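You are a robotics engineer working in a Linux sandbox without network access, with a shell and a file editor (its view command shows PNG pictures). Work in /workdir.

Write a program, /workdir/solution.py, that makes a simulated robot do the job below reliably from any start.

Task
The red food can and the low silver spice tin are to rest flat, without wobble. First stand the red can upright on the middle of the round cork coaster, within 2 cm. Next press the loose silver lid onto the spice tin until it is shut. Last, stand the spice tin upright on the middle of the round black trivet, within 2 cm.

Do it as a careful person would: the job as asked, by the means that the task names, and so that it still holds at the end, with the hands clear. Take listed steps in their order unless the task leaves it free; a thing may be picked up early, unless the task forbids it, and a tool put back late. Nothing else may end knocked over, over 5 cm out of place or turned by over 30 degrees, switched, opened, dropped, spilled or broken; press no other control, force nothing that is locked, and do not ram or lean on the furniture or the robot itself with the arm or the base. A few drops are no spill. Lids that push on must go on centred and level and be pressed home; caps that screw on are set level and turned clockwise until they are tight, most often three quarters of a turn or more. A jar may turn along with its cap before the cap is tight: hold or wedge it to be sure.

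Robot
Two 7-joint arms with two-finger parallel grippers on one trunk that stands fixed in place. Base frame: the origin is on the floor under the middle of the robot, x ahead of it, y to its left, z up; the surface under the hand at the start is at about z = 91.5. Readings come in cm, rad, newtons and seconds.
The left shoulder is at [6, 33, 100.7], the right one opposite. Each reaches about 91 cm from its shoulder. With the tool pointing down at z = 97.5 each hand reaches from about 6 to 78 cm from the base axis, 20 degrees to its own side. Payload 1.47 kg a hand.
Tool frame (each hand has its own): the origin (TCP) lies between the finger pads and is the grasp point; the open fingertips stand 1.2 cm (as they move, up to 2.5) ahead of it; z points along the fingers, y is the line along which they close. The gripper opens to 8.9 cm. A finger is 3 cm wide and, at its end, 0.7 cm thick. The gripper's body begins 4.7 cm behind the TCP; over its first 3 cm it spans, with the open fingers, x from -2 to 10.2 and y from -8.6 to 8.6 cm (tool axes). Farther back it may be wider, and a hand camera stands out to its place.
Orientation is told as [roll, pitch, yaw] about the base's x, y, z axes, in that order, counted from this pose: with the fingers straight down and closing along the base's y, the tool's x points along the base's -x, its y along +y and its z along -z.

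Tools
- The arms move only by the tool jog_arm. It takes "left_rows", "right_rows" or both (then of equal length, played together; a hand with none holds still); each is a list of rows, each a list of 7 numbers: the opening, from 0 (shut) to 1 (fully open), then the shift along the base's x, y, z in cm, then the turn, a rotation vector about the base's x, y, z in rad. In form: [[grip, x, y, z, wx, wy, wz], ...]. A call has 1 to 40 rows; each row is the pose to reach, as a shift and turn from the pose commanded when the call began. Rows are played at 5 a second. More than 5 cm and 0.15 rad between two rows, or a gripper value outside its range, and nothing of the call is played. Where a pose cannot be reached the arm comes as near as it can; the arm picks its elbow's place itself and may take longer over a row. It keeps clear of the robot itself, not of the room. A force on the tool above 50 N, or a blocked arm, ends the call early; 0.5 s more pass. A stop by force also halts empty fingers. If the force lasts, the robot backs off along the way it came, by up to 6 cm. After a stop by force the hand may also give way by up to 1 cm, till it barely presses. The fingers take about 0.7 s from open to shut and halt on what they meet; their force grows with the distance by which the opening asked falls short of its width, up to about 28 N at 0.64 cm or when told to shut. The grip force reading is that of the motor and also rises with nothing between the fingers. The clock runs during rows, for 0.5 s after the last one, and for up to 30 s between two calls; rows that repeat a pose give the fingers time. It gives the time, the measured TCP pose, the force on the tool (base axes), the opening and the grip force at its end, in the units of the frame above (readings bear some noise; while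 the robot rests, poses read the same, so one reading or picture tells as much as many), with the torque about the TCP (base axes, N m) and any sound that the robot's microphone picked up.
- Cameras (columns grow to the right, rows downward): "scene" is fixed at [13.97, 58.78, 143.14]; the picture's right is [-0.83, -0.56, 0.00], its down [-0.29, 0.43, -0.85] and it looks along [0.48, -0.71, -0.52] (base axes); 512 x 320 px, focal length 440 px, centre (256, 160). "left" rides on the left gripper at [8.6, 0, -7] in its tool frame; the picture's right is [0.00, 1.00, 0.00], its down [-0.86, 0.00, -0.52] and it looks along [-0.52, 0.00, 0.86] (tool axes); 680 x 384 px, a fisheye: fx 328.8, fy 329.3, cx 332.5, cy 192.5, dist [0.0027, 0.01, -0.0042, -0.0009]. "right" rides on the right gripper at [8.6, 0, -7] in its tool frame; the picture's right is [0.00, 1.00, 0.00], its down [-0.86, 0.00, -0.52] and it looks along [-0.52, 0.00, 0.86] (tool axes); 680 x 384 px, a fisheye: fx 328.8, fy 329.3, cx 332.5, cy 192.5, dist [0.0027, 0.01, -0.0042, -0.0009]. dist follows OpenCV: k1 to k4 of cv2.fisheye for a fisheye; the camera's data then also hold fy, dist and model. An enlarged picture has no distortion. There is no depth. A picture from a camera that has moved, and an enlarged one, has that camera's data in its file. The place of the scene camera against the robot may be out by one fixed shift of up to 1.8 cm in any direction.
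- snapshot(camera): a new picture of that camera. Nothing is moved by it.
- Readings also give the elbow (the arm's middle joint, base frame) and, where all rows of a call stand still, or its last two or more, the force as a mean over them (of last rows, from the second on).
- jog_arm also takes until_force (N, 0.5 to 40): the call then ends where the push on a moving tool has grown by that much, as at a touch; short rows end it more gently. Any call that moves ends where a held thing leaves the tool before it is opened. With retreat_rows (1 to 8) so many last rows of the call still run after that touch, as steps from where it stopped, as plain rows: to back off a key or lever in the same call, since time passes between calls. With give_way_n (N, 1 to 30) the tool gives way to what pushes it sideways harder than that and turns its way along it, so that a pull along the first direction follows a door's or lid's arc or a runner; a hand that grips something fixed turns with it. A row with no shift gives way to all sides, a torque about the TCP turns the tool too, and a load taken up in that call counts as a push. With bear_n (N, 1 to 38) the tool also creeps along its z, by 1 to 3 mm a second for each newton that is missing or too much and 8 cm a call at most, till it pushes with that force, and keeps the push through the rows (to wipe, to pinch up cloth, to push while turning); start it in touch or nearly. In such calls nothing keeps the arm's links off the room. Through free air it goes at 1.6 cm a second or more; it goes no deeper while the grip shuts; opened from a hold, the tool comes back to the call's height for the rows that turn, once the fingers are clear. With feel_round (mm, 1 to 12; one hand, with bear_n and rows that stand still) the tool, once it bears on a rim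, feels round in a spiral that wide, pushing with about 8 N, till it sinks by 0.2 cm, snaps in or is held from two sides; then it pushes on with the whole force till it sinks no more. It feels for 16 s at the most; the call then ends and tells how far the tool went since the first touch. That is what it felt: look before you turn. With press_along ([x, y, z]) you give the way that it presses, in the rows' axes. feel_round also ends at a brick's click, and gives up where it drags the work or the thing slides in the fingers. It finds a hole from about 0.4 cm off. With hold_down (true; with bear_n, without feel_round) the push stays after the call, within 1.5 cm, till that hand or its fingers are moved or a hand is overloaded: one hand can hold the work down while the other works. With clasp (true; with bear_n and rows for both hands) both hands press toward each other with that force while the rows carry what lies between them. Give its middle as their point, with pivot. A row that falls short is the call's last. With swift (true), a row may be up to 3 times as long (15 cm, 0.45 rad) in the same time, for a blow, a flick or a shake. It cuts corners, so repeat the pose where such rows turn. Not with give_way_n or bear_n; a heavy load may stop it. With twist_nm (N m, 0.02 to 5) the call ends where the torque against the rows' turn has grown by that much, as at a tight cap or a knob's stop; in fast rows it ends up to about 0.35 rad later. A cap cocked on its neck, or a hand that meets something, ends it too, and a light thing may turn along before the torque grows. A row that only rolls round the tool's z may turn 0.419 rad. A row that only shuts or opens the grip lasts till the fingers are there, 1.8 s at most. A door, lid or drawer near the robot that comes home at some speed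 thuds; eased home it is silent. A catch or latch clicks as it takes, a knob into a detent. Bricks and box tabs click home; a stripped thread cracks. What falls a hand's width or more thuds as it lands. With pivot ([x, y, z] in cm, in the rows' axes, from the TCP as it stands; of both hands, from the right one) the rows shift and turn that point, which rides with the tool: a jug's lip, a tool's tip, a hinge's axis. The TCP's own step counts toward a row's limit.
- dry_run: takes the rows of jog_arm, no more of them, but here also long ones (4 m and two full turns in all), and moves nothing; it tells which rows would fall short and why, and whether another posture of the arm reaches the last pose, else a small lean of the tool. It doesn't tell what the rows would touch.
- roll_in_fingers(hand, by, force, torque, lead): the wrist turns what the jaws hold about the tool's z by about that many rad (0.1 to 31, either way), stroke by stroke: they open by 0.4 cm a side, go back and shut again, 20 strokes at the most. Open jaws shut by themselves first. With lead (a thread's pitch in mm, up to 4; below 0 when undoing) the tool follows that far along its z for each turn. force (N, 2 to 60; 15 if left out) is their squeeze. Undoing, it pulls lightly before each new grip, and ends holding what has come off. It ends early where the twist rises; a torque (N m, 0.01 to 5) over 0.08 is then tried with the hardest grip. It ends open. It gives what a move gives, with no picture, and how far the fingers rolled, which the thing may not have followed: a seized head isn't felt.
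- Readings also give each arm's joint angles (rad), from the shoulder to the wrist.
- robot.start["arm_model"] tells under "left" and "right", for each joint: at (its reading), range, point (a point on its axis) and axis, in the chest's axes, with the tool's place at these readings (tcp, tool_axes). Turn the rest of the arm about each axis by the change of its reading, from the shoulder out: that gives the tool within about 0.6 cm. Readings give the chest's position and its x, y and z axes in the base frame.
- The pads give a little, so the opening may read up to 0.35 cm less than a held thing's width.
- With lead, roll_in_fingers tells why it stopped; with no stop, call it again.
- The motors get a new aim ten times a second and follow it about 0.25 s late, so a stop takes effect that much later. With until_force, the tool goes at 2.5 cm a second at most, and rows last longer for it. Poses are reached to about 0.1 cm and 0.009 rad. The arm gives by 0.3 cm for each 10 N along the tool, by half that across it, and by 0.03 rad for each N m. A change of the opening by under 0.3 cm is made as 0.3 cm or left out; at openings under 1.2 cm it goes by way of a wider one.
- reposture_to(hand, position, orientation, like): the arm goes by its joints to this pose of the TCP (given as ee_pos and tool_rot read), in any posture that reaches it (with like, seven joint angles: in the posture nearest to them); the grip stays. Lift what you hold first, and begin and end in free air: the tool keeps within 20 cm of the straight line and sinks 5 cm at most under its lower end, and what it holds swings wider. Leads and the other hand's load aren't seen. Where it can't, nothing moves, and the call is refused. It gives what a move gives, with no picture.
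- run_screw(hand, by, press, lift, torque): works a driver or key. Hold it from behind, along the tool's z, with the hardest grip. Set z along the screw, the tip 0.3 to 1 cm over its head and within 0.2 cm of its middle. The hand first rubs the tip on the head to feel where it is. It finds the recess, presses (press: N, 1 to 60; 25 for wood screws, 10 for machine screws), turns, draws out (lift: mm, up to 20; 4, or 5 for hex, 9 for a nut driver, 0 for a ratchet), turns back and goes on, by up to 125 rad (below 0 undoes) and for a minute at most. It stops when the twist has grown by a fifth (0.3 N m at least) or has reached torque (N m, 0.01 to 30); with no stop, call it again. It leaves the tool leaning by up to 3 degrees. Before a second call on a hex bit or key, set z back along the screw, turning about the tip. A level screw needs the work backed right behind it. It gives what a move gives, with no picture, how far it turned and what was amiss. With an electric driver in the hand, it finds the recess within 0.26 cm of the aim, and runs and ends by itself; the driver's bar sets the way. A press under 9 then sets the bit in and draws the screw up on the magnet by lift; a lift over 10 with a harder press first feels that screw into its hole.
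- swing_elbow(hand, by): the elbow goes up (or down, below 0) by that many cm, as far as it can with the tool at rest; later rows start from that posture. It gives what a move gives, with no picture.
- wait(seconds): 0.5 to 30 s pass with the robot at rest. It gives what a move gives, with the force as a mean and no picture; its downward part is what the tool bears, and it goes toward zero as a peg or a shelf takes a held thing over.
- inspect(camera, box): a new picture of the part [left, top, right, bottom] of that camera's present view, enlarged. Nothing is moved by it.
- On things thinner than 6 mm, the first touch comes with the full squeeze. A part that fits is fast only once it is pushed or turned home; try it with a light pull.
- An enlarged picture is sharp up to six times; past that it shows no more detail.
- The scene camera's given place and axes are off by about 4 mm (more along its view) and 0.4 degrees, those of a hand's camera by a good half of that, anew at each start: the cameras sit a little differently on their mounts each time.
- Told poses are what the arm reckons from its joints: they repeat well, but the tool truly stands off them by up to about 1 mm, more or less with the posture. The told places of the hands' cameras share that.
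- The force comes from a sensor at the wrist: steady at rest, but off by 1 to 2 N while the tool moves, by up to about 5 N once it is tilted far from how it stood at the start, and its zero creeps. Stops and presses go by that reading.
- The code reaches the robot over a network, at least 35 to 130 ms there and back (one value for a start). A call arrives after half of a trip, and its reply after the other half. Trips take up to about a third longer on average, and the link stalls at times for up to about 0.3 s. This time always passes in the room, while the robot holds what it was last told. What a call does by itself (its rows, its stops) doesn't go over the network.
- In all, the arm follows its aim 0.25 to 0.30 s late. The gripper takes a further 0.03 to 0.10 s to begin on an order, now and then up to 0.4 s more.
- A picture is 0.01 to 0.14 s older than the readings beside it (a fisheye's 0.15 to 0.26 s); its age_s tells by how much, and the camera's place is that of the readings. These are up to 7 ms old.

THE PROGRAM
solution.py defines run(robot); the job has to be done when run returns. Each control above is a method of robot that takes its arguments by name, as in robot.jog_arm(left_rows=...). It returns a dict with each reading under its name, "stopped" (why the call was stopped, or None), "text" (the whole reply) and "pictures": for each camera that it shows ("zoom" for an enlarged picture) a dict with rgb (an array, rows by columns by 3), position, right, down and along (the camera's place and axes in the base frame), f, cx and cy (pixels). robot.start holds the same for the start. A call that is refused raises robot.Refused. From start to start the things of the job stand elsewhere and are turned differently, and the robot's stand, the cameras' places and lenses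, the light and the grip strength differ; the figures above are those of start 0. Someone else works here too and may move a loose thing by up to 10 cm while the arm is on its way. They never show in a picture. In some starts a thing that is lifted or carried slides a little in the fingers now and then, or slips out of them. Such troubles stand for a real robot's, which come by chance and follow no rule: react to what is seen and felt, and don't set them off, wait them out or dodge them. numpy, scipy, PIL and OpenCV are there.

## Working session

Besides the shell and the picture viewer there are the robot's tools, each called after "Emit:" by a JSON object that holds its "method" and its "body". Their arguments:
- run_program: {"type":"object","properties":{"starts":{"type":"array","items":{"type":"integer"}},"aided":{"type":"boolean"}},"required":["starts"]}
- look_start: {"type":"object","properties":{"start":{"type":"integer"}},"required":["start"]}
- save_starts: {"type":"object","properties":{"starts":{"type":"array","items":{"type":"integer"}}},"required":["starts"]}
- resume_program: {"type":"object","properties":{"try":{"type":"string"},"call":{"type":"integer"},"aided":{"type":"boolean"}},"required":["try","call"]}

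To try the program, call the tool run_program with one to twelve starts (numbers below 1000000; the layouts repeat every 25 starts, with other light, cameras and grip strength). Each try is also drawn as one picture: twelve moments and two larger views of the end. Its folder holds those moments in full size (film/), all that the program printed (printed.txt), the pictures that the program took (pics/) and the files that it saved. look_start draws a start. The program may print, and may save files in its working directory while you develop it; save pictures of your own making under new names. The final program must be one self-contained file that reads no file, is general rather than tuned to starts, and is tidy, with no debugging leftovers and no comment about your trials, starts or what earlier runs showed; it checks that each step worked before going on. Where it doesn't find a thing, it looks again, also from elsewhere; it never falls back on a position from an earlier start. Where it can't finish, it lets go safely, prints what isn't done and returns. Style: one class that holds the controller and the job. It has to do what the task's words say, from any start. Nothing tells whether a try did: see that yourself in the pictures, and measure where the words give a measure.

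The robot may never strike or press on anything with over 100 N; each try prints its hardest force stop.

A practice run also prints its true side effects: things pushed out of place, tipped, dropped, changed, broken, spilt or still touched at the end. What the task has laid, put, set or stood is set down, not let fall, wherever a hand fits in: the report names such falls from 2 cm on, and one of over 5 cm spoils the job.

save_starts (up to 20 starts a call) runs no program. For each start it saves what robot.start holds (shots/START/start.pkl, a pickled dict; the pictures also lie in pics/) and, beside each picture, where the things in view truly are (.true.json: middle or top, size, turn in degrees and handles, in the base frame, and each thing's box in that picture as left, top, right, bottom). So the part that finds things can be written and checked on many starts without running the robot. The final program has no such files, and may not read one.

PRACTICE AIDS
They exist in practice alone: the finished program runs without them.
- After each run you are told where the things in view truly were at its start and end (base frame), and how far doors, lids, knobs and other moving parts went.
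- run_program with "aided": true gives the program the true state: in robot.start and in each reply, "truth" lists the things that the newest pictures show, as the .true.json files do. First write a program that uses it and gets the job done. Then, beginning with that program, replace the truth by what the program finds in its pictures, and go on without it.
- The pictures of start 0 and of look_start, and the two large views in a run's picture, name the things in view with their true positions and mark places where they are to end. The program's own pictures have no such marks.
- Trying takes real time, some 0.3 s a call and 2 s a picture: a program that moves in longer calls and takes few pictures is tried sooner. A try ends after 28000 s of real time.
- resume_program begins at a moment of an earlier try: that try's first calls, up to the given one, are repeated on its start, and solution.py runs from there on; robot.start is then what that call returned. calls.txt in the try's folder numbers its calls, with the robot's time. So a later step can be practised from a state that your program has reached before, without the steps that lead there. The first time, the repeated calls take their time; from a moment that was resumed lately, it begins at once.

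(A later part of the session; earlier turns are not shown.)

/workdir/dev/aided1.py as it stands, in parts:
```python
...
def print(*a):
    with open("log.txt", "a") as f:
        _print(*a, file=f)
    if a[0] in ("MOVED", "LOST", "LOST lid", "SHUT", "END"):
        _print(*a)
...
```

Emit:
{"method": "run_program", "body": {"starts": [412,413,414,415,416,417,418,419,420,421,422,423]}}

```text
start 412: the program ran to its end; ended at 195 s after 140 calls; force stops 0; side effects: none; picture: runs/020_start412/film.png
truly, at the start (base frame, cm): can of tomatoes middle [49.0, 22.7, 97.8], turned -90.0 degrees; cork coaster middle [48.0, 25.0, 91.9], turned -90.0 degrees; spice tin middle [56.0, -2.6, 93.8], turned -172.0 degrees; trivet middle [53.8, -36.1, 92.4], turned -53.0 degrees; spice tin lid middle [59.0, 8.0, 92.1], turned -90.0 degrees
truly, at the end (base frame, cm): can of tomatoes middle [48.3, 25.0, 97.8], turned -87.0 degrees; cork coaster middle [48.0, 25.0, 91.9], turned -90.0 degrees; spice tin middle [54.0, -36.0, 95.6], turned 153.0 degrees; trivet middle [53.8, -36.1, 92.4], turned -53.0 degrees; spice tin lid middle [54.0, -36.0, 97.6], turned -96.0 degrees
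truly, parts that move: utensil drawer slides from 0 (shut) to 360 (open) mm: 0 at the start, 0 to 0 on the way, 0 at the end; cookbook cover turns from 0 (shut) to 175 (open) degrees: 0 at the start, 0 to 0 on the way, 0 at the end; first chapters of the cookbook turns from 0 (shut) to 165 (open) degrees: 0 at the start, 0 to 0 on the way, 0 at the end; linen drawer slides from 0 (shut) to 360 (open) mm: 0 at the start, 0 to 0 on the way, 0 at the end
Done.

start 413: the program ran to its end; ended at 227 s after 169 calls; force stops 0; side effects: none; picture: runs/020_start413/film.png
truly, at the start (base frame, cm): can of tomatoes middle [54.0, 22.7, 97.8], turned -90.0 degrees; cork coaster middle [53.0, 25.0, 91.9], turned -90.0 degrees; spice tin middle [78.7, 3.1, 93.8], turned -2.0 degrees; trivet middle [52.7, -27.2, 92.4], turned -95.0 degrees; spice tin lid middle [64.0, 8.0, 92.1], turned -90.0 degrees
truly, at the end (base frame, cm): can of tomatoes middle [53.3, 25.0, 97.8], turned -88.0 degrees; cork coaster middle [53.0, 25.0, 91.9], turned -90.0 degrees; spice tin middle [53.0, -27.2, 95.6], turned -19.0 degrees; trivet middle [52.7, -27.2, 92.4], turned -95.0 degrees; spice tin lid middle [53.1, -27.2, 97.6], turned -160.0 degrees
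truly, parts that move: utensil drawer slides from 0 (shut) to 360 (open) mm: 0 at the start, 0 to 0 on the way, 0 at the end; linen drawer slides from 0 (shut) to 360 (open) mm: 0 at the start, 0 to 0 on the way, 0 at the end
Done.

start 414: the program ran to its end; ended at 232 s after 169 calls; force stops 0; side effects: none; picture: runs/020_start414/film.png
truly, at the start (base frame, cm): can of tomatoes middle [54.0, 22.7, 97.8], turned -90.0 degrees; cork coaster middle [53.0, 25.0, 91.9], turned -90.0 degrees; spice tin middle [78.6, 5.9, 93.8], turned 20.0 degrees; trivet middle [47.0, -25.6, 92.4], turned 43.0 degrees; spice tin lid middle [64.0, 8.0, 92.1], turned -90.0 degrees
truly, at the end (base frame, cm): can of tomatoes middle [53.2, 24.9, 97.8], turned -87.0 degrees; cork coaster middle [53.0, 25.0, 91.9], turned -90.0 degrees; spice tin middle [47.2, -25.6, 95.6], turned 13.0 degrees; trivet middle [47.0, -25.6, 92.4], turned 43.0 degrees; spice tin lid middle [47.2, -25.6, 97.6], turned -144.0 degrees
truly, parts that move: utensil drawer slides from 0 (shut) to 360 (open) mm: 0 at the start, 0 to 0 on the way, 0 at the end; linen drawer slides from 0 (shut) to 360 (open) mm: 0 at the start, 0 to 0 on the way, 0 at the end
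Done.

start 415: the program ran to its end; ended at 193 s after 137 calls; force stops 0; side effects: none; picture: runs/020_start415/film.png
truly, at the start (base frame, cm): can of tomatoes middle [49.0, 22.7, 97.8], turned -90.0 degrees; cork coaster middle [48.0, 25.0, 91.9], turned -90.0 degrees; spice tin middle [58.1, -2.3, 93.8], turned 99.0 degrees; trivet middle [48.5, -31.6, 92.4], turned 156.0 degrees; spice tin lid middle [59.0, 8.0, 92.1], turned -90.0 degrees; linen drawer middle [54.3, -15.8, 78.4], slid to 0.0 (shut 0.0, open 36.0); empty ramekin middle [73.0, -15.0, 94.1], turned -90.0 degrees
truly, at the end (base frame, cm): can of tomatoes middle [48.3, 25.0, 97.8], turned -87.0 degrees; cork coaster middle [48.0, 25.0, 91.9], turned -90.0 degrees; spice tin middle [48.9, -31.5, 95.6], turned 70.0 degrees; trivet middle [48.5, -31.6, 92.4], turned 156.0 degrees; spice tin lid middle [48.9, -31.5, 97.6], turned -99.0 degrees
truly, parts that move: linen drawer slides from 0 (shut) to 360 (open) mm: 0 at the start, 0 to 0 on the way, 0 at the end; utensil drawer slides from 0 (shut) to 360 (open) mm: 0 at the start, 0 to 0 on the way, 0 at the end; cookbook cover turns from 0 (shut) to 175 (open) degrees: 0 at the start, 0 to 0 on the way, 0 at the end; first chapters of the cookbook turns from 0 (shut) to 165 (open) degrees: 0 at the start, 0 to 0 on the way, 0 at the end
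Done.

start 416: the program ran to its end; ended at 227 s after 166 calls; force stops 0; side effects: none; picture: runs/020_start416/film.png
truly, at the start (base frame, cm): can of tomatoes middle [49.0, 17.7, 97.8], turned -90.0 degrees; cork coaster middle [48.0, 20.0, 91.9], turned -90.0 degrees; spice tin middle [72.3, -3.1, 93.8], turned 165.0 degrees; trivet middle [53.7, -36.7, 92.4], turned 142.0 degrees; spice tin lid middle [59.0, 3.0, 92.1], turned -90.0 degrees; empty ramekin middle [72.1, 13.7, 94.1], turned -90.0 degrees; utensil drawer middle [54.3, 30.7, 78.4], slid to 0.0 (shut 0.0, open 36.0); linen drawer middle [54.3, -20.8, 78.4], slid to 0.0 (shut 0.0, open 36.0); empty ramekin middle [73.0, -20.0, 94.1], turned -90.0 degrees
truly, at the end (base frame, cm): can of tomatoes middle [48.3, 20.0, 97.8], turned -88.0 degrees; cork coaster middle [48.0, 20.0, 91.9], turned -90.0 degrees; spice tin middle [54.0, -36.5, 95.6], turned 136.0 degrees; trivet middle [53.7, -36.7, 92.4], turned 142.0 degrees; spice tin lid middle [54.0, -36.5, 97.6], turned -169.0 degrees
truly, parts that move: utensil drawer slides from 0 (shut) to 360 (open) mm: 0 at the start, 0 to 0 on the way, 0 at the end; linen drawer slides from 0 (shut) to 360 (open) mm: 0 at the start, 0 to 0 on the way, 0 at the end; cookbook cover turns from 0 (shut) to 175 (open) degrees: 0 at the start, 0 to 0 on the way, 0 at the end
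Done.

start 417: the program ran to its end; ended at 217 s after 166 calls; force stops 0; side effects: none; picture: runs/020_start417/film.png
truly, at the start (base frame, cm): can of tomatoes middle [49.0, 17.7, 97.8], turned -90.0 degrees; cork coaster middle [48.0, 20.0, 91.9], turned -90.0 degrees; spice tin middle [74.0, -6.8, 93.8], turned 88.0 degrees; trivet middle [50.5, -19.2, 92.4], turned 8.0 degrees; spice tin lid middle [59.0, 3.0, 92.1], turned -90.0 degrees; linen drawer middle [54.3, -20.8, 78.4], slid to 0.0 (shut 0.0, open 36.0); empty ramekin middle [73.0, -20.0, 94.1], turned -90.0 degrees; empty ramekin middle [72.1, 13.7, 94.1], turned -90.0 degrees
truly, at the end (base frame, cm): can of tomatoes middle [47.8, 20.1, 97.8], turned -88.0 degrees; cork coaster middle [48.0, 20.0, 91.9], turned -90.0 degrees; spice tin middle [50.8, -19.3, 95.6], turned 84.0 degrees; trivet middle [50.5, -19.2, 92.4], turned 8.0 degrees; spice tin lid middle [50.8, -19.3, 97.6], turned -108.0 degrees
truly, parts that move: linen drawer slides from 0 (shut) to 360 (open) mm: 0 at the start, 0 to 0 on the way, 0 at the end; utensil drawer slides from 0 (shut) to 360 (open) mm: 0 at the start, 0 to 0 on the way, 0 at the end; cookbook cover turns from 0 (shut) to 175 (open) degrees: 0 at the start, 0 to 0 on the way, 0 at the end
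Done.

start 418: the program ran to its end; ended at 236 s after 169 calls; force stops 0; side effects: none; picture: runs/020_start418/film.png
truly, at the start (base frame, cm): can of tomatoes middle [54.0, 22.7, 97.8], turned -90.0 degrees; cork coaster middle [53.0, 25.0, 91.9], turned -90.0 degrees; spice tin middle [61.6, -5.1, 93.8], turned -167.0 degrees; trivet middle [54.5, -41.3, 92.4], turned 66.0 degrees; cast-iron skillet middle [77.7, 57.7, 94.4], turned 97.0 degrees; cornbread middle [78.7, 49.2, 94.1]
truly, at the end (base frame, cm): can of tomatoes middle [53.2, 25.0, 97.8], turned -88.0 degrees; cork coaster middle [53.0, 25.0, 91.9], turned -90.0 degrees; spice tin middle [55.1, -41.4, 95.6], turned 156.0 degrees; trivet middle [54.5, -41.3, 92.4], turned 66.0 degrees; spice tin lid middle [55.1, -41.4, 97.6], turned -142.0 degrees
truly, parts that move: utensil drawer slides from 0 (shut) to 360 (open) mm: 0 at the start, 0 to 0 on the way, 0 at the end; linen drawer slides from 0 (shut) to 360 (open) mm: 0 at the start, 0 to 0 on the way, 0 at the end; cookbook cover turns from 0 (shut) to 175 (open) degrees: 0 at the start, 0 to 0 on the way, 0 at the end
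Done.

start 419: the program ran to its end; ended at 229 s after 166 calls; force stops 0; side effects: none; picture: runs/020_start419/film.png
truly, at the start (base frame, cm): can of tomatoes middle [49.0, 27.7, 97.8], turned -90.0 degrees; cork coaster middle [48.0, 30.0, 91.9], turned -90.0 degrees; spice tin middle [71.6, 2.4, 93.8], turned -153.0 degrees; trivet middle [46.8, -27.3, 92.4], turned 166.0 degrees; spice tin lid middle [59.0, 13.0, 92.1], turned -90.0 degrees; linen drawer middle [54.3, -10.8, 78.4], slid to 0.0 (shut 0.0, open 36.0); empty ramekin middle [73.0, -10.0, 94.1], turned -90.0 degrees
truly, at the end (base frame, cm): can of tomatoes middle [48.2, 30.0, 97.8], turned -86.0 degrees; cork coaster middle [48.0, 30.0, 91.9], turned -90.0 degrees; spice tin middle [47.2, -27.3, 95.6], turned -174.0 degrees; trivet middle [46.8, -27.3, 92.4], turned 166.0 degrees; spice tin lid middle [47.3, -27.3, 97.6], turned -126.0 degrees
truly, parts that move: linen drawer slides from 0 (shut) to 360 (open) mm: 0 at the start, 0 to 0 on the way, 0 at the end; utensil drawer slides from 0 (shut) to 360 (open) mm: 0 at the start, 0 to 0 on the way, 0 at the end; cookbook cover turns from 0 (shut) to 175 (open) degrees: 0 at the start, 0 to 0 on the way, 0 at the end; first chapters of the cookbook turns from 0 (shut) to 165 (open) degrees: 0 at the start, 0 to 0 on the way, 0 at the end
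Done.

start 420: the program ran to its end; ended at 313 s after 214 calls; force stops 0; side effects: none; picture: runs/020_start420/film.png
truly, at the start (base frame, cm): can of tomatoes middle [54.0, 17.7, 97.8], turned -90.0 degrees; cork coaster middle [53.0, 20.0, 91.9], turned -90.0 degrees; spice tin middle [75.9, -1.2, 93.8], turned 12.0 degrees; trivet middle [49.7, -36.9, 92.4], turned 12.0 degrees; spice tin lid middle [64.0, 3.0, 92.1], turned -90.0 degrees; linen drawer middle [59.3, -20.8, 78.4], slid to 0.0 (shut 0.0, open 36.0)
truly, at the end (base frame, cm): can of tomatoes middle [53.2, 20.0, 97.8], turned -89.0 degrees; cork coaster middle [53.0, 20.0, 91.9], turned -90.0 degrees; spice tin middle [50.1, -37.0, 95.6], turned -17.0 degrees; trivet middle [49.7, -36.9, 92.4], turned 12.0 degrees; spice tin lid middle [50.1, -37.1, 97.6], turned -161.0 degrees
truly, parts that move: linen drawer slides from 0 (shut) to 360 (open) mm: 0 at the start, 0 to 0 on the way, 0 at the end; utensil drawer slides from 0 (shut) to 360 (open) mm: 0 at the start, 0 to 0 on the way, 0 at the end
Done.

start 421: the program ran to its end; ended at 195 s after 138 calls; force stops 0; side effects: none; picture: runs/020_start421/film.png
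truly, at the start (base frame, cm): can of tomatoes middle [54.0, 17.7, 97.8], turned -90.0 degrees; cork coaster middle [53.0, 20.0, 91.9], turned -90.0 degrees; spice tin middle [67.8, -7.5, 93.8], turned -17.0 degrees; trivet middle [46.6, -4.6, 92.4], turned -19.0 degrees; spice tin lid middle [64.0, 3.0, 92.1], turned -90.0 degrees; linen drawer middle [59.3, -20.8, 78.4], slid to 0.0 (shut 0.0, open 36.0)
truly, at the end (base frame, cm): can of tomatoes middle [53.2, 20.1, 97.8], turned -88.0 degrees; cork coaster middle [53.0, 20.0, 91.9], turned -90.0 degrees; spice tin middle [46.8, -4.3, 95.6], turned -5.0 degrees; trivet middle [46.6, -4.6, 92.4], turned -19.0 degrees
truly, parts that move: linen drawer slides from 0 (shut) to 360 (open) mm: 0 at the start, 0 to 0 on the way, 0 at the end; utensil drawer slides from 0 (shut) to 360 (open) mm: 0 at the start, 0 to 0 on the way, 0 at the end; cookbook cover turns from 0 (shut) to 175 (open) degrees: 0 at the start, 0 to 0 on the way, 0 at the end
Done.

start 422: the program ran to its end; ended at 232 s after 175 calls; force stops 0; side effects: none; picture: runs/020_start422/film.png
truly, at the start (base frame, cm): can of tomatoes middle [54.0, 22.7, 97.8], turned -90.0 degrees; cork coaster middle [53.0, 25.0, 91.9], turned -90.0 degrees; spice tin middle [77.3, 4.8, 93.8], turned 12.0 degrees; trivet middle [57.2, -37.1, 92.4], turned -134.0 degrees; spice tin lid middle [64.0, 8.0, 92.1], turned -90.0 degrees; linen drawer middle [59.3, -15.8, 78.4], slid to 0.0 (shut 0.0, open 36.0)
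truly, at the end (base frame, cm): can of tomatoes middle [53.3, 24.9, 97.8], turned -87.0 degrees; cork coaster middle [53.0, 25.0, 91.9], turned -90.0 degrees; spice tin middle [57.5, -37.2, 95.6], turned -2.0 degrees; trivet middle [57.2, -37.1, 92.4], turned -134.0 degrees; spice tin lid middle [57.5, -37.3, 97.6], turned -166.0 degrees
truly, parts that move: linen drawer slides from 0 (shut) to 360 (open) mm: 0 at the start, 0 to 0 on the way, 0 at the end; utensil drawer slides from 0 (shut) to 360 (open) mm: 0 at the start, 0 to 0 on the way, 0 at the end; cookbook cover turns from 0 (shut) to 175 (open) degrees: 0 at the start, 0 to 0 on the way, 0 at the end
Done.

start 423: the program ran to its end; ended at 232 s after 167 calls; force stops 0; side effects: none; picture: runs/020_start423/film.png
truly, at the start (base frame, cm): can of tomatoes middle [54.0, 22.7, 97.8], turned -90.0 degrees; cork coaster middle [53.0, 25.0, 91.9], turned -90.0 degrees; spice tin middle [75.8, -2.4, 93.8], turned 100.0 degrees; trivet middle [52.9, -23.0, 92.4], turned 140.0 degrees; spice tin lid middle [64.0, 8.0, 92.1], turned -90.0 degrees
truly, at the end (base frame, cm): can of tomatoes middle [53.1, 25.1, 97.8], turned -88.0 degrees; cork coaster middle [53.0, 25.0, 91.9], turned -90.0 degrees; spice tin middle [53.3, -23.0, 95.6], turned 86.0 degrees; trivet middle [52.9, -23.0, 92.4], turned 140.0 degrees; spice tin lid middle [53.4, -23.0, 97.6], turned -120.0 degrees
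truly, parts that move: utensil drawer slides from 0 (shut) to 360 (open) mm: 0 at the start, 0 to 0 on the way, 0 at the end; linen drawer slides from 0 (shut) to 360 (open) mm: 0 at the start, 0 to 0 on the way, 0 at the end; cookbook cover turns from 0 (shut) to 175 (open) degrees: 0 at the start, 0 to 0 on the way, 0 at the end
Done.
```

```bash
cd /workdir && cmp solution.py dev/final.py && ls runs/020_start421 runs/020_start421/film && ls runs/020_start421/pics | tail -6 && head -5 runs/020_start420/calls.txt && for s in 412 413 414 415 416 417 418 419 420 421 422 423; do echo $s snap=$(grep -ci snap\\b runs/020_start$s/calls.txt) pics=$(ls runs/020_start$s/pics/*.png | wc -l); done
```

```text
runs/020_start421:
calls.txt
film
film.png
pics
printed.txt
solution.py

runs/020_start421/film:
00_0s.png
01_13s.png
02_32s.png
03_53s.png
04_70s.png
05_83s.png
06_101s.png
07_116s.png
08_138s.png
09_153s.png
10_183s.png
11_195s.png
154_right.json
154_right.png
159_left.json
159_left.png
162_left.json
162_left.png
1 5.7 s jog_arm
2 7.8 s jog_arm
3 13.5 s jog_arm
4 14.6 s wait
5 14.8 s snapshot
412 snap=0 pics=39
413 snap=0 pics=47
414 snap=0 pics=47
415 snap=0 pics=38
416 snap=0 pics=46
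417 snap=0 pics=46
418 snap=0 pics=46
419 snap=0 pics=46
420 snap=0 pics=57
421 snap=0 pics=38
422 snap=0 pics=49
423 snap=0 pics=46
```

View /workdir/runs/020_start420/film.png

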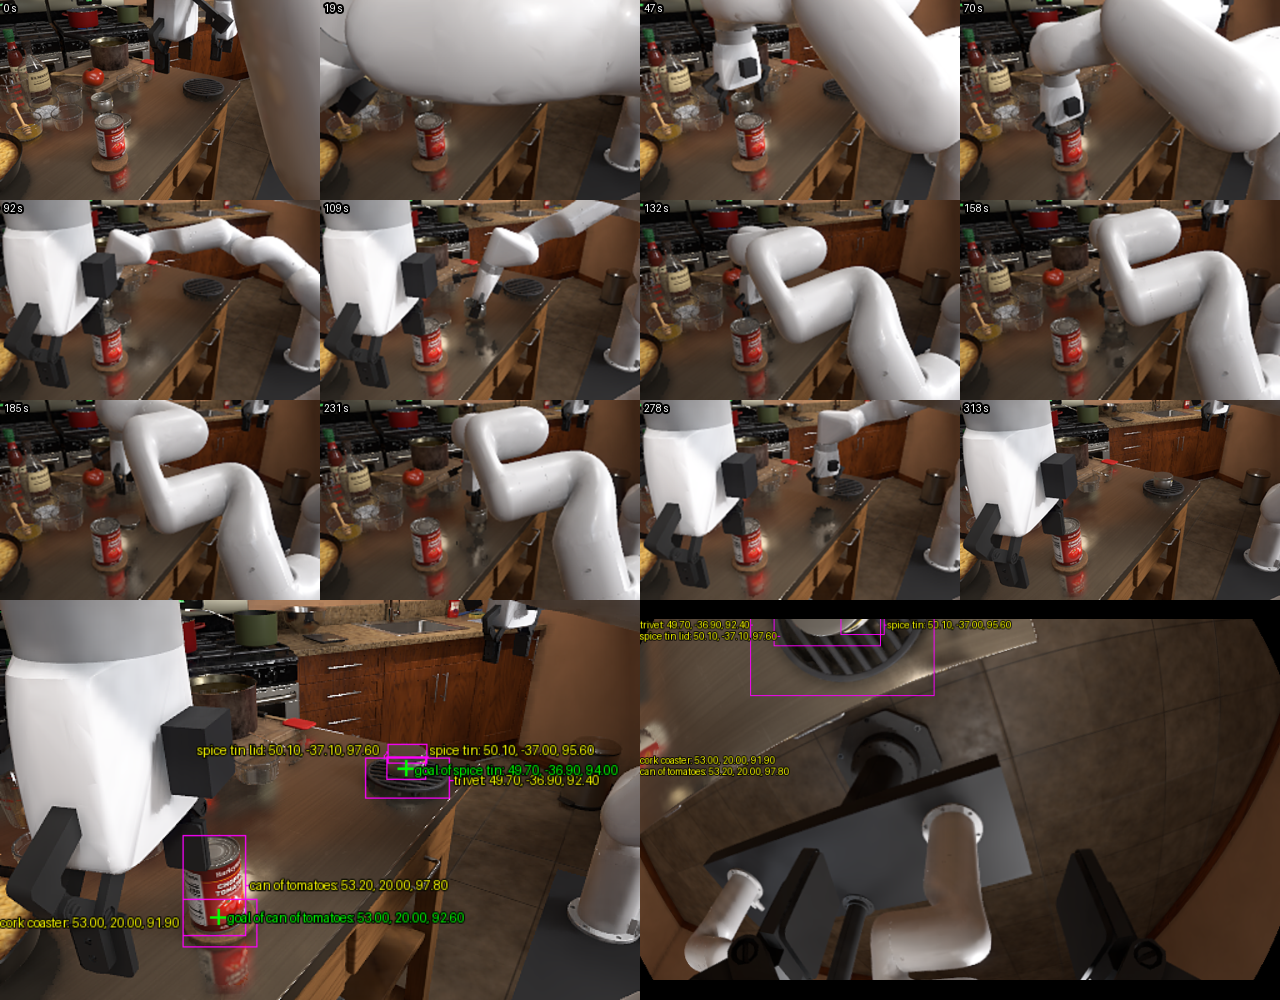

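```bash
cd /workdir && python3 - <<'E'
import cv2,glob,numpy as np,os
calls={int(l.split()[0]):float(l.split()[1]) for l in open('runs/020_start420/calls.txt') if l[0].isdigit()}
fs=sorted(glob.glob('runs/020_start420/pics/*.png'))
sel=[f for f in fs if 128<calls.get(int(os.path.basename(f)[:3]),0)<245]
print([(os.path.basename(f),calls[int(os.path.basename(f)[:3])]) for f in sel])
ims=[]
for f in sel[:23]+[sorted(glob.glob('runs/020_start421/pics/*.png'))[-1]]:
    im=cv2.resize(cv2.imread(f)[:,90:590],None,fx=0.55,fy=0.55,interpolation=cv2.INTER_AREA)
    n=int(os.path.basename(f)[:3])
    cv2.putText(im,('421 end' if '421' in f else f'{calls[n]:.0f}s'),(3,14),0,0.5,(0,255,255),1); ims.append(im)
while len(ims)%6: ims.append(ims[0]*0)
cv2.imwrite('v/s420.png',np.vstack([np.hstack(ims[i:i+6]) for i in range(0,len(ims),6)]))
E
```

```text
[('082_right.png', 130.0), ('085_right.png', 133.6), ('093_right.png', 141.8), ('098_left.png', 145.7), ('101_left.png', 148.3), ('105_left.png', 155.9), ('110_left.png', 162.3), ('114_left.png', 168.0), ('117_left.png', 177.6), ('120_left.png', 181.1), ('124_left.png', 185.1), ('127_left.png', 188.8), ('143_left.png', 208.1), ('146_left.png', 211.2), ('150_left.png', 218.1), ('153_left.png', 222.6), ('158_left.png', 227.6), ('162_left.png', 234.8), ('165_left.png', 238.7), ('168_left.png', 243.3)]
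```

View /workdir/v/s420.png

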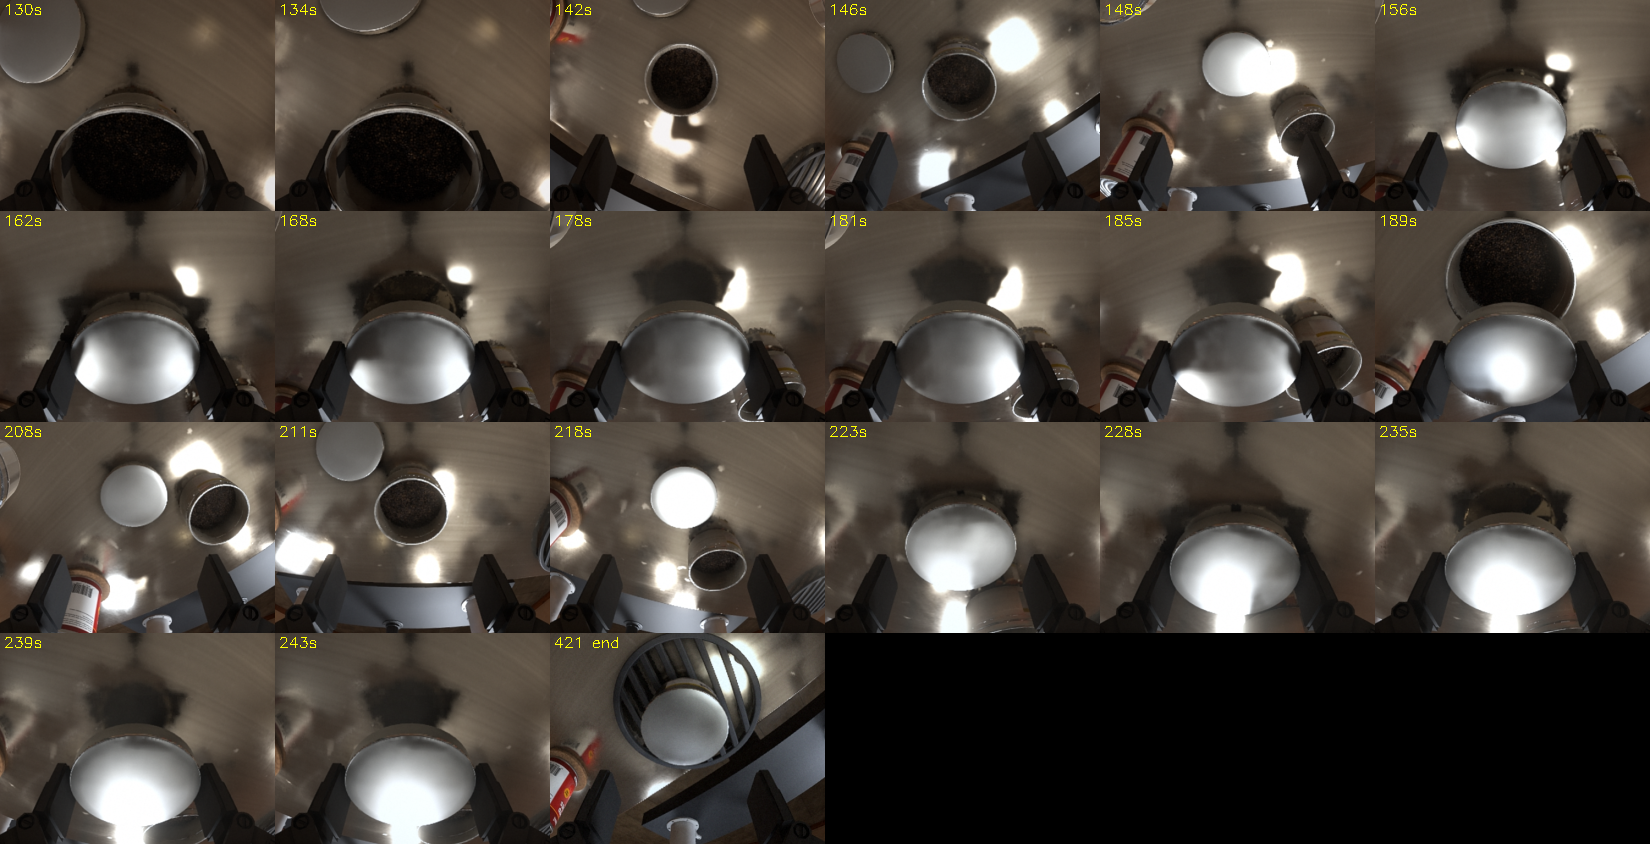

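Emit:
{"method": "run_program", "body": {"starts": [424,425,426,427,428,429,430]}}

```text
start 424: the program ran to its end; ended at 269 s after 184 calls; force stops 0; side effects: none; picture: runs/021_start424/film.png
truly, at the start (base frame, cm): can of tomatoes middle [54.0, 27.7, 97.8], turned -90.0 degrees; cork coaster middle [53.0, 30.0, 91.9], turned -90.0 degrees; spice tin middle [77.9, 3.2, 93.8], turned 49.0 degrees; trivet middle [45.4, -3.6, 92.4], turned 170.0 degrees; spice tin lid middle [64.0, 13.0, 92.1], turned -90.0 degrees
truly, at the end (base frame, cm): can of tomatoes middle [53.1, 30.0, 97.8], turned -88.0 degrees; cork coaster middle [53.0, 30.0, 91.9], turned -90.0 degrees; spice tin middle [45.6, -3.5, 95.6], turned 38.0 degrees; trivet middle [45.4, -3.6, 92.4], turned 170.0 degrees
truly, parts that move: utensil drawer slides from 0 (shut) to 360 (open) mm: 0 at the start, 0 to 0 on the way, 0 at the end; linen drawer slides from 0 (shut) to 360 (open) mm: 0 at the start, 0 to 0 on the way, 0 at the end; cookbook cover turns from 0 (shut) to 175 (open) degrees: 0 at the start, 0 to 0 on the way, 0 at the end
Done.

start 425: the program ran to its end; ended at 258 s after 188 calls; force stops 0; side effects: none; picture: runs/021_start425/film.png
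truly, at the start (base frame, cm): can of tomatoes middle [54.0, 17.7, 97.8], turned -90.0 degrees; cork coaster middle [53.0, 20.0, 91.9], turned -90.0 degrees; spice tin middle [65.0, 16.4, 93.8], turned 138.0 degrees; trivet middle [51.3, -42.9, 92.4], turned -160.0 degrees; spice tin lid middle [64.0, 3.0, 92.1], turned -90.0 degrees; linen drawer middle [59.3, -20.8, 78.4], slid to 0.0 (shut 0.0, open 36.0)
truly, at the end (base frame, cm): can of tomatoes middle [53.1, 19.9, 97.8], turned -88.0 degrees; cork coaster middle [53.0, 20.0, 91.9], turned -90.0 degrees; spice tin middle [51.8, -43.3, 95.6], turned 55.0 degrees; trivet middle [51.3, -42.9, 92.4], turned -160.0 degrees; spice tin lid middle [51.8, -43.3, 97.6], turned 118.0 degrees
truly, parts that move: linen drawer slides from 0 (shut) to 360 (open) mm: 0 at the start, 0 to 0 on the way, 0 at the end; utensil drawer slides from 0 (shut) to 360 (open) mm: 0 at the start, 0 to 0 on the way, 0 at the end; cookbook cover turns from 0 (shut) to 175 (open) degrees: 0 at the start, 0 to 0 on the way, 0 at the end; first chapters of the cookbook turns from 0 (shut) to 165 (open) degrees: 0 at the start, 0 to 0 on the way, 0 at the end
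Done.

start 426: the program ran to its end; ended at 202 s after 140 calls; force stops 0; side effects: none; picture: runs/021_start426/film.png
truly, at the start (base frame, cm): can of tomatoes middle [49.0, 17.7, 97.8], turned -90.0 degrees; cork coaster middle [48.0, 20.0, 91.9], turned -90.0 degrees; spice tin middle [56.7, -12.6, 93.8], turned 37.0 degrees; trivet middle [57.1, -38.0, 92.4], turned -15.0 degrees; spice tin lid middle [59.0, 3.0, 92.1], turned -90.0 degrees; empty ramekin middle [72.1, 13.7, 94.1], turned -90.0 degrees
truly, at the end (base frame, cm): can of tomatoes middle [48.3, 20.0, 97.8], turned -87.0 degrees; cork coaster middle [48.0, 20.0, 91.9], turned -90.0 degrees; spice tin middle [57.3, -38.0, 95.6], turned 9.0 degrees; trivet middle [57.1, -38.0, 92.4], turned -15.0 degrees; spice tin lid middle [57.3, -38.0, 97.6], turned -100.0 degrees
truly, parts that move: linen drawer slides from 0 (shut) to 360 (open) mm: 0 at the start, 0 to 0 on the way, 0 at the end; utensil drawer slides from 0 (shut) to 360 (open) mm: 0 at the start, 0 to 0 on the way, 0 at the end; cookbook cover turns from 0 (shut) to 175 (open) degrees: 0 at the start, 0 to 0 on the way, 0 at the end
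Done.

start 427: the program ran to its end; ended at 221 s after 166 calls; force stops 0; side effects: none; picture: runs/021_start427/film.png
truly, at the start (base frame, cm): can of tomatoes middle [49.0, 27.7, 97.8], turned -90.0 degrees; cork coaster middle [48.0, 30.0, 91.9], turned -90.0 degrees; spice tin middle [72.5, 9.2, 93.8], turned -155.0 degrees; trivet middle [50.8, -18.4, 92.4], turned 11.0 degrees; spice tin lid middle [59.0, 13.0, 92.1], turned -90.0 degrees; linen drawer middle [54.3, -10.8, 78.4], slid to 0.0 (shut 0.0, open 36.0); empty ramekin middle [73.0, -10.0, 94.1], turned -90.0 degrees; empty ramekin middle [72.1, 23.7, 94.1], turned -90.0 degrees; teaspoon middle [75.9, -20.7, 95.5], turned 56.0 degrees; mustard ramekin middle [74.4, -22.7, 94.1], turned -90.0 degrees
truly, at the end (base frame, cm): can of tomatoes middle [48.3, 30.1, 97.8], turned -87.0 degrees; cork coaster middle [48.0, 30.0, 91.9], turned -90.0 degrees; spice tin middle [51.0, -18.9, 95.6], turned -161.0 degrees; trivet middle [50.8, -18.4, 92.4], turned 11.0 degrees; spice tin lid middle [51.0, -19.0, 97.6], turned -115.0 degrees
truly, parts that move: linen drawer slides from 0 (shut) to 360 (open) mm: 0 at the start, 0 to 0 on the way, 0 at the end; utensil drawer slides from 0 (shut) to 360 (open) mm: 0 at the start, 0 to 0 on the way, 0 at the end; cookbook cover turns from 0 (shut) to 175 (open) degrees: 0 at the start, 0 to 0 on the way, 0 at the end; first chapters of the cookbook turns from 0 (shut) to 165 (open) degrees: 0 at the start, 0 to 0 on the way, 0 at the end
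Done.

start 428: the program ran to its end; ended at 226 s after 166 calls; force stops 0; side effects: none; picture: runs/021_start428/film.png
truly, at the start (base frame, cm): can of tomatoes middle [54.0, 22.7, 97.8], turned -90.0 degrees; cork coaster middle [53.0, 25.0, 91.9], turned -90.0 degrees; spice tin middle [77.7, -0.9, 93.8], turned -1.0 degrees; trivet middle [50.4, -23.2, 92.4], turned -125.0 degrees; spice tin lid middle [64.0, 8.0, 92.1], turned -90.0 degrees
truly, at the end (base frame, cm): can of tomatoes middle [53.3, 25.0, 97.8], turned -87.0 degrees; cork coaster middle [53.0, 25.0, 91.9], turned -90.0 degrees; spice tin middle [50.8, -23.3, 95.6], turned -29.0 degrees; trivet middle [50.4, -23.2, 92.4], turned -125.0 degrees; spice tin lid middle [50.8, -23.3, 97.6], turned -69.0 degrees
truly, parts that move: utensil drawer slides from 0 (shut) to 360 (open) mm: 0 at the start, 0 to 0 on the way, 0 at the end; linen drawer slides from 0 (shut) to 360 (open) mm: 0 at the start, 0 to 0 on the way, 0 at the end; cookbook cover turns from 0 (shut) to 175 (open) degrees: 0 at the start, 0 to 0 on the way, 0 at the end
Done.

start 429: the program ran to its end; ended at 220 s after 147 calls; force stops 0; side effects: none; picture: runs/021_start429/film.png
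truly, at the start (base frame, cm): can of tomatoes middle [54.0, 22.7, 97.8], turned -90.0 degrees; cork coaster middle [53.0, 25.0, 91.9], turned -90.0 degrees; spice tin middle [65.7, 18.6, 93.8], turned 85.0 degrees; trivet middle [63.0, -41.8, 92.4], turned -97.0 degrees; spice tin lid middle [64.0, 8.0, 92.1], turned -90.0 degrees; linen drawer middle [59.3, -15.8, 78.4], slid to 0.0 (shut 0.0, open 36.0)
truly, at the end (base frame, cm): can of tomatoes middle [53.3, 25.0, 97.8], turned -88.0 degrees; cork coaster middle [53.0, 25.0, 91.9], turned -90.0 degrees; spice tin middle [63.3, -41.4, 95.6], turned 66.0 degrees; trivet middle [63.0, -41.8, 92.4], turned -97.0 degrees; spice tin lid middle [63.3, -41.4, 97.6], turned -49.0 degrees
truly, parts that move: linen drawer slides from 0 (shut) to 360 (open) mm: 0 at the start, 0 to 0 on the way, 0 at the end; utensil drawer slides from 0 (shut) to 360 (open) mm: 0 at the start, 0 to 0 on the way, 0 at the end; cookbook cover turns from 0 (shut) to 175 (open) degrees: 0 at the start, 0 to 0 on the way, 0 at the end
Done.

start 430: the program ran to its end; ended at 269 s after 200 calls; force stops 0; side effects: none; picture: runs/021_start430/film.png
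truly, at the start (base frame, cm): can of tomatoes middle [49.0, 27.7, 97.8], turned -90.0 degrees; cork coaster middle [48.0, 30.0, 91.9], turned -90.0 degrees; spice tin middle [70.4, 8.6, 93.8], turned -65.0 degrees; trivet middle [43.8, -20.4, 92.4], turned 73.0 degrees; spice tin lid middle [59.0, 13.0, 92.1], turned -90.0 degrees
truly, at the end (base frame, cm): can of tomatoes middle [48.1, 30.0, 97.8], turned -87.0 degrees; cork coaster middle [48.0, 30.0, 91.9], turned -90.0 degrees; spice tin middle [44.4, -20.4, 95.6], turned -96.0 degrees; trivet middle [43.8, -20.4, 92.4], turned 73.0 degrees; spice tin lid middle [44.4, -20.4, 97.6], turned -176.0 degrees
truly, parts that move: utensil drawer slides from 0 (shut) to 360 (open) mm: 0 at the start, 0 to 0 on the way, 0 at the end; cookbook cover turns from 0 (shut) to 175 (open) degrees: 0 at the start, 0 to 0 on the way, 0 at the end; first chapters of the cookbook turns from 0 (shut) to 165 (open) degrees: 0 at the start, 0 to 0 on the way, 0 at the end; linen drawer slides from 0 (shut) to 360 (open) mm: 0 at the start, 0 to 0 on the way, 0 at the end
Done.
```

Emit:
{"method": "run_program", "body": {"starts": [431,432,433,434,435,436]}}

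```text
start 431: the program ran to its end; ended at 233 s after 172 calls; force stops 0; side effects: none; picture: runs/022_start431/film.png
truly, at the start (base frame, cm): can of tomatoes middle [49.0, 27.7, 97.8], turned -90.0 degrees; cork coaster middle [48.0, 30.0, 91.9], turned -90.0 degrees; spice tin middle [71.4, 10.9, 93.8], turned 140.0 degrees; trivet middle [52.9, -22.2, 92.4], turned 133.0 degrees; spice tin lid middle [59.0, 13.0, 92.1], turned -90.0 degrees
truly, at the end (base frame, cm): can of tomatoes middle [48.0, 30.1, 97.8], turned -87.0 degrees; cork coaster middle [48.0, 30.0, 91.9], turned -90.0 degrees; spice tin middle [53.2, -22.2, 95.6], turned 148.0 degrees; trivet middle [52.9, -22.2, 92.4], turned 133.0 degrees; spice tin lid middle [53.2, -22.2, 97.6], turned -109.0 degrees
truly, parts that move: utensil drawer slides from 0 (shut) to 360 (open) mm: 0 at the start, 0 to 0 on the way, 0 at the end; cookbook cover turns from 0 (shut) to 175 (open) degrees: 0 at the start, 0 to 0 on the way, 0 at the end; first chapters of the cookbook turns from 0 (shut) to 165 (open) degrees: 0 at the start, 0 to 0 on the way, 0 at the end; linen drawer slides from 0 (shut) to 360 (open) mm: 0 at the start, 0 to 0 on the way, 0 at the end
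Done.

start 432: the program ran to its end; ended at 241 s after 168 calls; force stops 0; side effects: none; picture: runs/022_start432/film.png
truly, at the start (base frame, cm): can of tomatoes middle [54.0, 22.7, 97.8], turned -90.0 degrees; cork coaster middle [53.0, 25.0, 91.9], turned -90.0 degrees; spice tin middle [62.7, -7.5, 93.8], turned -38.0 degrees; trivet middle [52.6, -35.8, 92.4], turned 107.0 degrees; spice tin lid middle [64.0, 8.0, 92.1], turned -90.0 degrees
truly, at the end (base frame, cm): can of tomatoes middle [53.0, 24.9, 97.8], turned -88.0 degrees; cork coaster middle [53.0, 25.0, 91.9], turned -90.0 degrees; spice tin middle [53.1, -35.7, 95.6], turned -66.0 degrees; trivet middle [52.6, -35.8, 92.4], turned 107.0 degrees; spice tin lid middle [53.1, -35.8, 97.6], turned -165.0 degrees
truly, parts that move: utensil drawer slides from 0 (shut) to 360 (open) mm: 0 at the start, 0 to 0 on the way, 0 at the end; linen drawer slides from 0 (shut) to 360 (open) mm: 0 at the start, 0 to 0 on the way, 0 at the end
Done.

start 433: the program ran to its end; ended at 222 s after 162 calls; force stops 0; side effects: none; picture: runs/022_start433/film.png
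truly, at the start (base frame, cm): can of tomatoes middle [22.1, 61.3, 97.8], turned -45.0 degrees; cork coaster middle [19.8, 62.2, 91.9], turned -45.0 degrees; spice tin middle [32.4, 50.9, 93.8], turned -144.0 degrees; trivet middle [57.4, 16.8, 92.4], turned 160.0 degrees
truly, at the end (base frame, cm): can of tomatoes middle [19.8, 62.5, 97.8], turned -41.0 degrees; cork coaster middle [19.8, 62.2, 91.9], turned -45.0 degrees; spice tin middle [57.7, 17.0, 95.6], turned -160.0 degrees; trivet middle [57.4, 16.8, 92.4], turned 160.0 degrees; spice tin lid middle [57.7, 17.0, 97.6], turned -59.0 degrees; empty ramekin middle [41.3, 74.8, 94.1], turned -45.0 degrees; empty ramekin middle [65.8, 51.6, 94.1], turned -45.0 degrees
truly, parts that move: linen drawer slides from 0 (shut) to 360 (open) mm: 0 at the start, 0 to 0 on the way, 0 at the end; utensil drawer slides from 0 (shut) to 360 (open) mm: 0 at the start, 0 to 0 on the way, 0 at the end; cookbook cover turns from 0 (shut) to 175 (open) degrees: 0 at the start, 0 to 0 on the way, 0 at the end
Done.

start 434: the program ran to its end; ended at 243 s after 187 calls; force stops 0; side effects: none; picture: runs/022_start434/film.png
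truly, at the start (base frame, cm): can of tomatoes middle [49.0, 17.7, 97.8], turned -90.0 degrees; cork coaster middle [48.0, 20.0, 91.9], turned -90.0 degrees; spice tin middle [75.5, 1.5, 93.8], turned 87.0 degrees; trivet middle [51.6, -30.8, 92.4], turned -46.0 degrees; spice tin lid middle [59.0, 3.0, 92.1], turned -90.0 degrees; linen drawer middle [54.3, -20.8, 78.4], slid to 0.0 (shut 0.0, open 36.0); empty ramekin middle [73.0, -20.0, 94.1], turned -90.0 degrees
truly, at the end (base frame, cm): can of tomatoes middle [48.2, 19.9, 97.8], turned -87.0 degrees; cork coaster middle [48.0, 20.0, 91.9], turned -90.0 degrees; spice tin middle [51.8, -30.3, 95.6], turned 78.0 degrees; trivet middle [51.6, -30.8, 92.4], turned -46.0 degrees; spice tin lid middle [51.8, -30.3, 97.6], turned -112.0 degrees
truly, parts that move: linen drawer slides from 0 (shut) to 360 (open) mm: 0 at the start, 0 to 0 on the way, 0 at the end; utensil drawer slides from 0 (shut) to 360 (open) mm: 0 at the start, 0 to 0 on the way, 0 at the end
Done.

start 435: the program ran to its end; ended at 195 s after 139 calls; force stops 0; side effects: none; picture: runs/022_start435/film.png
truly, at the start (base frame, cm): can of tomatoes middle [39.0, 17.7, 97.8], turned -90.0 degrees; cork coaster middle [38.0, 20.0, 91.9], turned -90.0 degrees; spice tin middle [62.8, -5.2, 93.8], turned -158.0 degrees; trivet middle [44.5, -16.8, 92.4], turned 174.0 degrees; spice tin lid middle [49.0, 3.0, 92.1], turned -90.0 degrees; empty ramekin middle [63.0, -20.0, 94.1], turned -90.0 degrees; linen drawer middle [44.3, -20.8, 78.4], slid to 0.0 (shut 0.0, open 36.0); teaspoon middle [65.9, -30.7, 95.5], turned 56.0 degrees; empty ramekin middle [62.1, 13.7, 94.1], turned -90.0 degrees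; mustard ramekin middle [64.4, -32.7, 94.1], turned -90.0 degrees; tomato middle [75.9, -12.1, 97.0]
truly, at the end (base frame, cm): can of tomatoes middle [38.1, 20.0, 97.8], turned -86.0 degrees; cork coaster middle [38.0, 20.0, 91.9], turned -90.0 degrees; spice tin middle [44.7, -16.6, 95.6], turned -162.0 degrees; trivet middle [44.5, -16.8, 92.4], turned 174.0 degrees; spice tin lid middle [44.7, -16.6, 97.6], turned -148.0 degrees; cornbread middle [63.7, 44.2, 94.1]; cast-iron skillet middle [62.7, 52.7, 94.4], turned 97.0 degrees; teaspoon middle [65.9, -30.7, 95.5], turned 56.0 degrees; mustard ramekin middle [64.4, -32.7, 94.1], turned -90.0 degrees; utensil drawer middle [44.3, 30.7, 78.4], slid to 0.0 (shut 0.0, open 36.0)
truly, parts that move: linen drawer slides from 0 (shut) to 360 (open) mm: 0 at the start, 0 to 0 on the way, 0 at the end; cookbook cover turns from 0 (shut) to 175 (open) degrees: 0 at the start, 0 to 0 on the way, 0 at the end; first chapters of the cookbook turns from 0 (shut) to 165 (open) degrees: 0 at the start, 0 to 0 on the way, 0 at the end; utensil drawer slides from 0 (shut) to 360 (open) mm: 0 at the start, 0 to 0 on the way, 0 at the end
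Done.

start 436: the program ran to its end; ended at 221 s after 166 calls; force stops 0; side effects: none; picture: runs/022_start436/film.png
truly, at the start (base frame, cm): can of tomatoes middle [49.0, 27.7, 97.8], turned -90.0 degrees; cork coaster middle [48.0, 30.0, 91.9], turned -90.0 degrees; spice tin middle [70.8, 8.2, 93.8], turned -76.0 degrees; trivet middle [51.0, -28.1, 92.4], turned 162.0 degrees; spice tin lid middle [59.0, 13.0, 92.1], turned -90.0 degrees; empty ramekin middle [73.0, -10.0, 94.1], turned -90.0 degrees
truly, at the end (base frame, cm): can of tomatoes middle [48.1, 29.9, 97.8], turned -87.0 degrees; cork coaster middle [48.0, 30.0, 91.9], turned -90.0 degrees; spice tin middle [51.3, -27.9, 95.6], turned -93.0 degrees; trivet middle [51.0, -28.1, 92.4], turned 162.0 degrees; spice tin lid middle [51.3, -28.0, 97.6], turned -107.0 degrees
truly, parts that move: utensil drawer slides from 0 (shut) to 360 (open) mm: 0 at the start, 0 to 0 on the way, 0 at the end; cookbook cover turns from 0 (shut) to 175 (open) degrees: 0 at the start, 0 to 0 on the way, 0 at the end; first chapters of the cookbook turns from 0 (shut) to 165 (open) degrees: 0 at the start, 0 to 0 on the way, 0 at the end; linen drawer slides from 0 (shut) to 360 (open) mm: 0 at the start, 0 to 0 on the way, 0 at the end
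Done.
```

```bash
cd /workdir && cmp solution.py dev/final.py && cmp solution.py runs/022_start436/solution.py && python3 - <<'E'
import cv2,glob,numpy as np,os
for name,runs in (('a',['021_start424','021_start425','021_start430']),('b',['022_start433','022_start434','020_start422'])):
    rows=[]
    for r in runs:
        fs=sorted(glob.glob(f'runs/{r}/pics/*.png')); fs=[f for f in fs if 'scene' not in f][8:]
        ims=[]
        for f in fs:
            im=cv2.resize(cv2.imread(f)[:,110:560],(150,128),interpolation=cv2.INTER_AREA)
            cv2.putText(im,r[-3:]+':'+os.path.basename(f)[:5],(2,11),0,0.38,(0,255,255),1); ims.append(im)
        while len(ims)%13: ims.append(ims[0]*0)
        rows+=[np.hstack(ims[i:i+13]) for i in range(0,len(ims),13)]
    cv2.imwrite(f'v/fin_{name}.png',np.vstack(rows))
E
```

```text
(no output)
```

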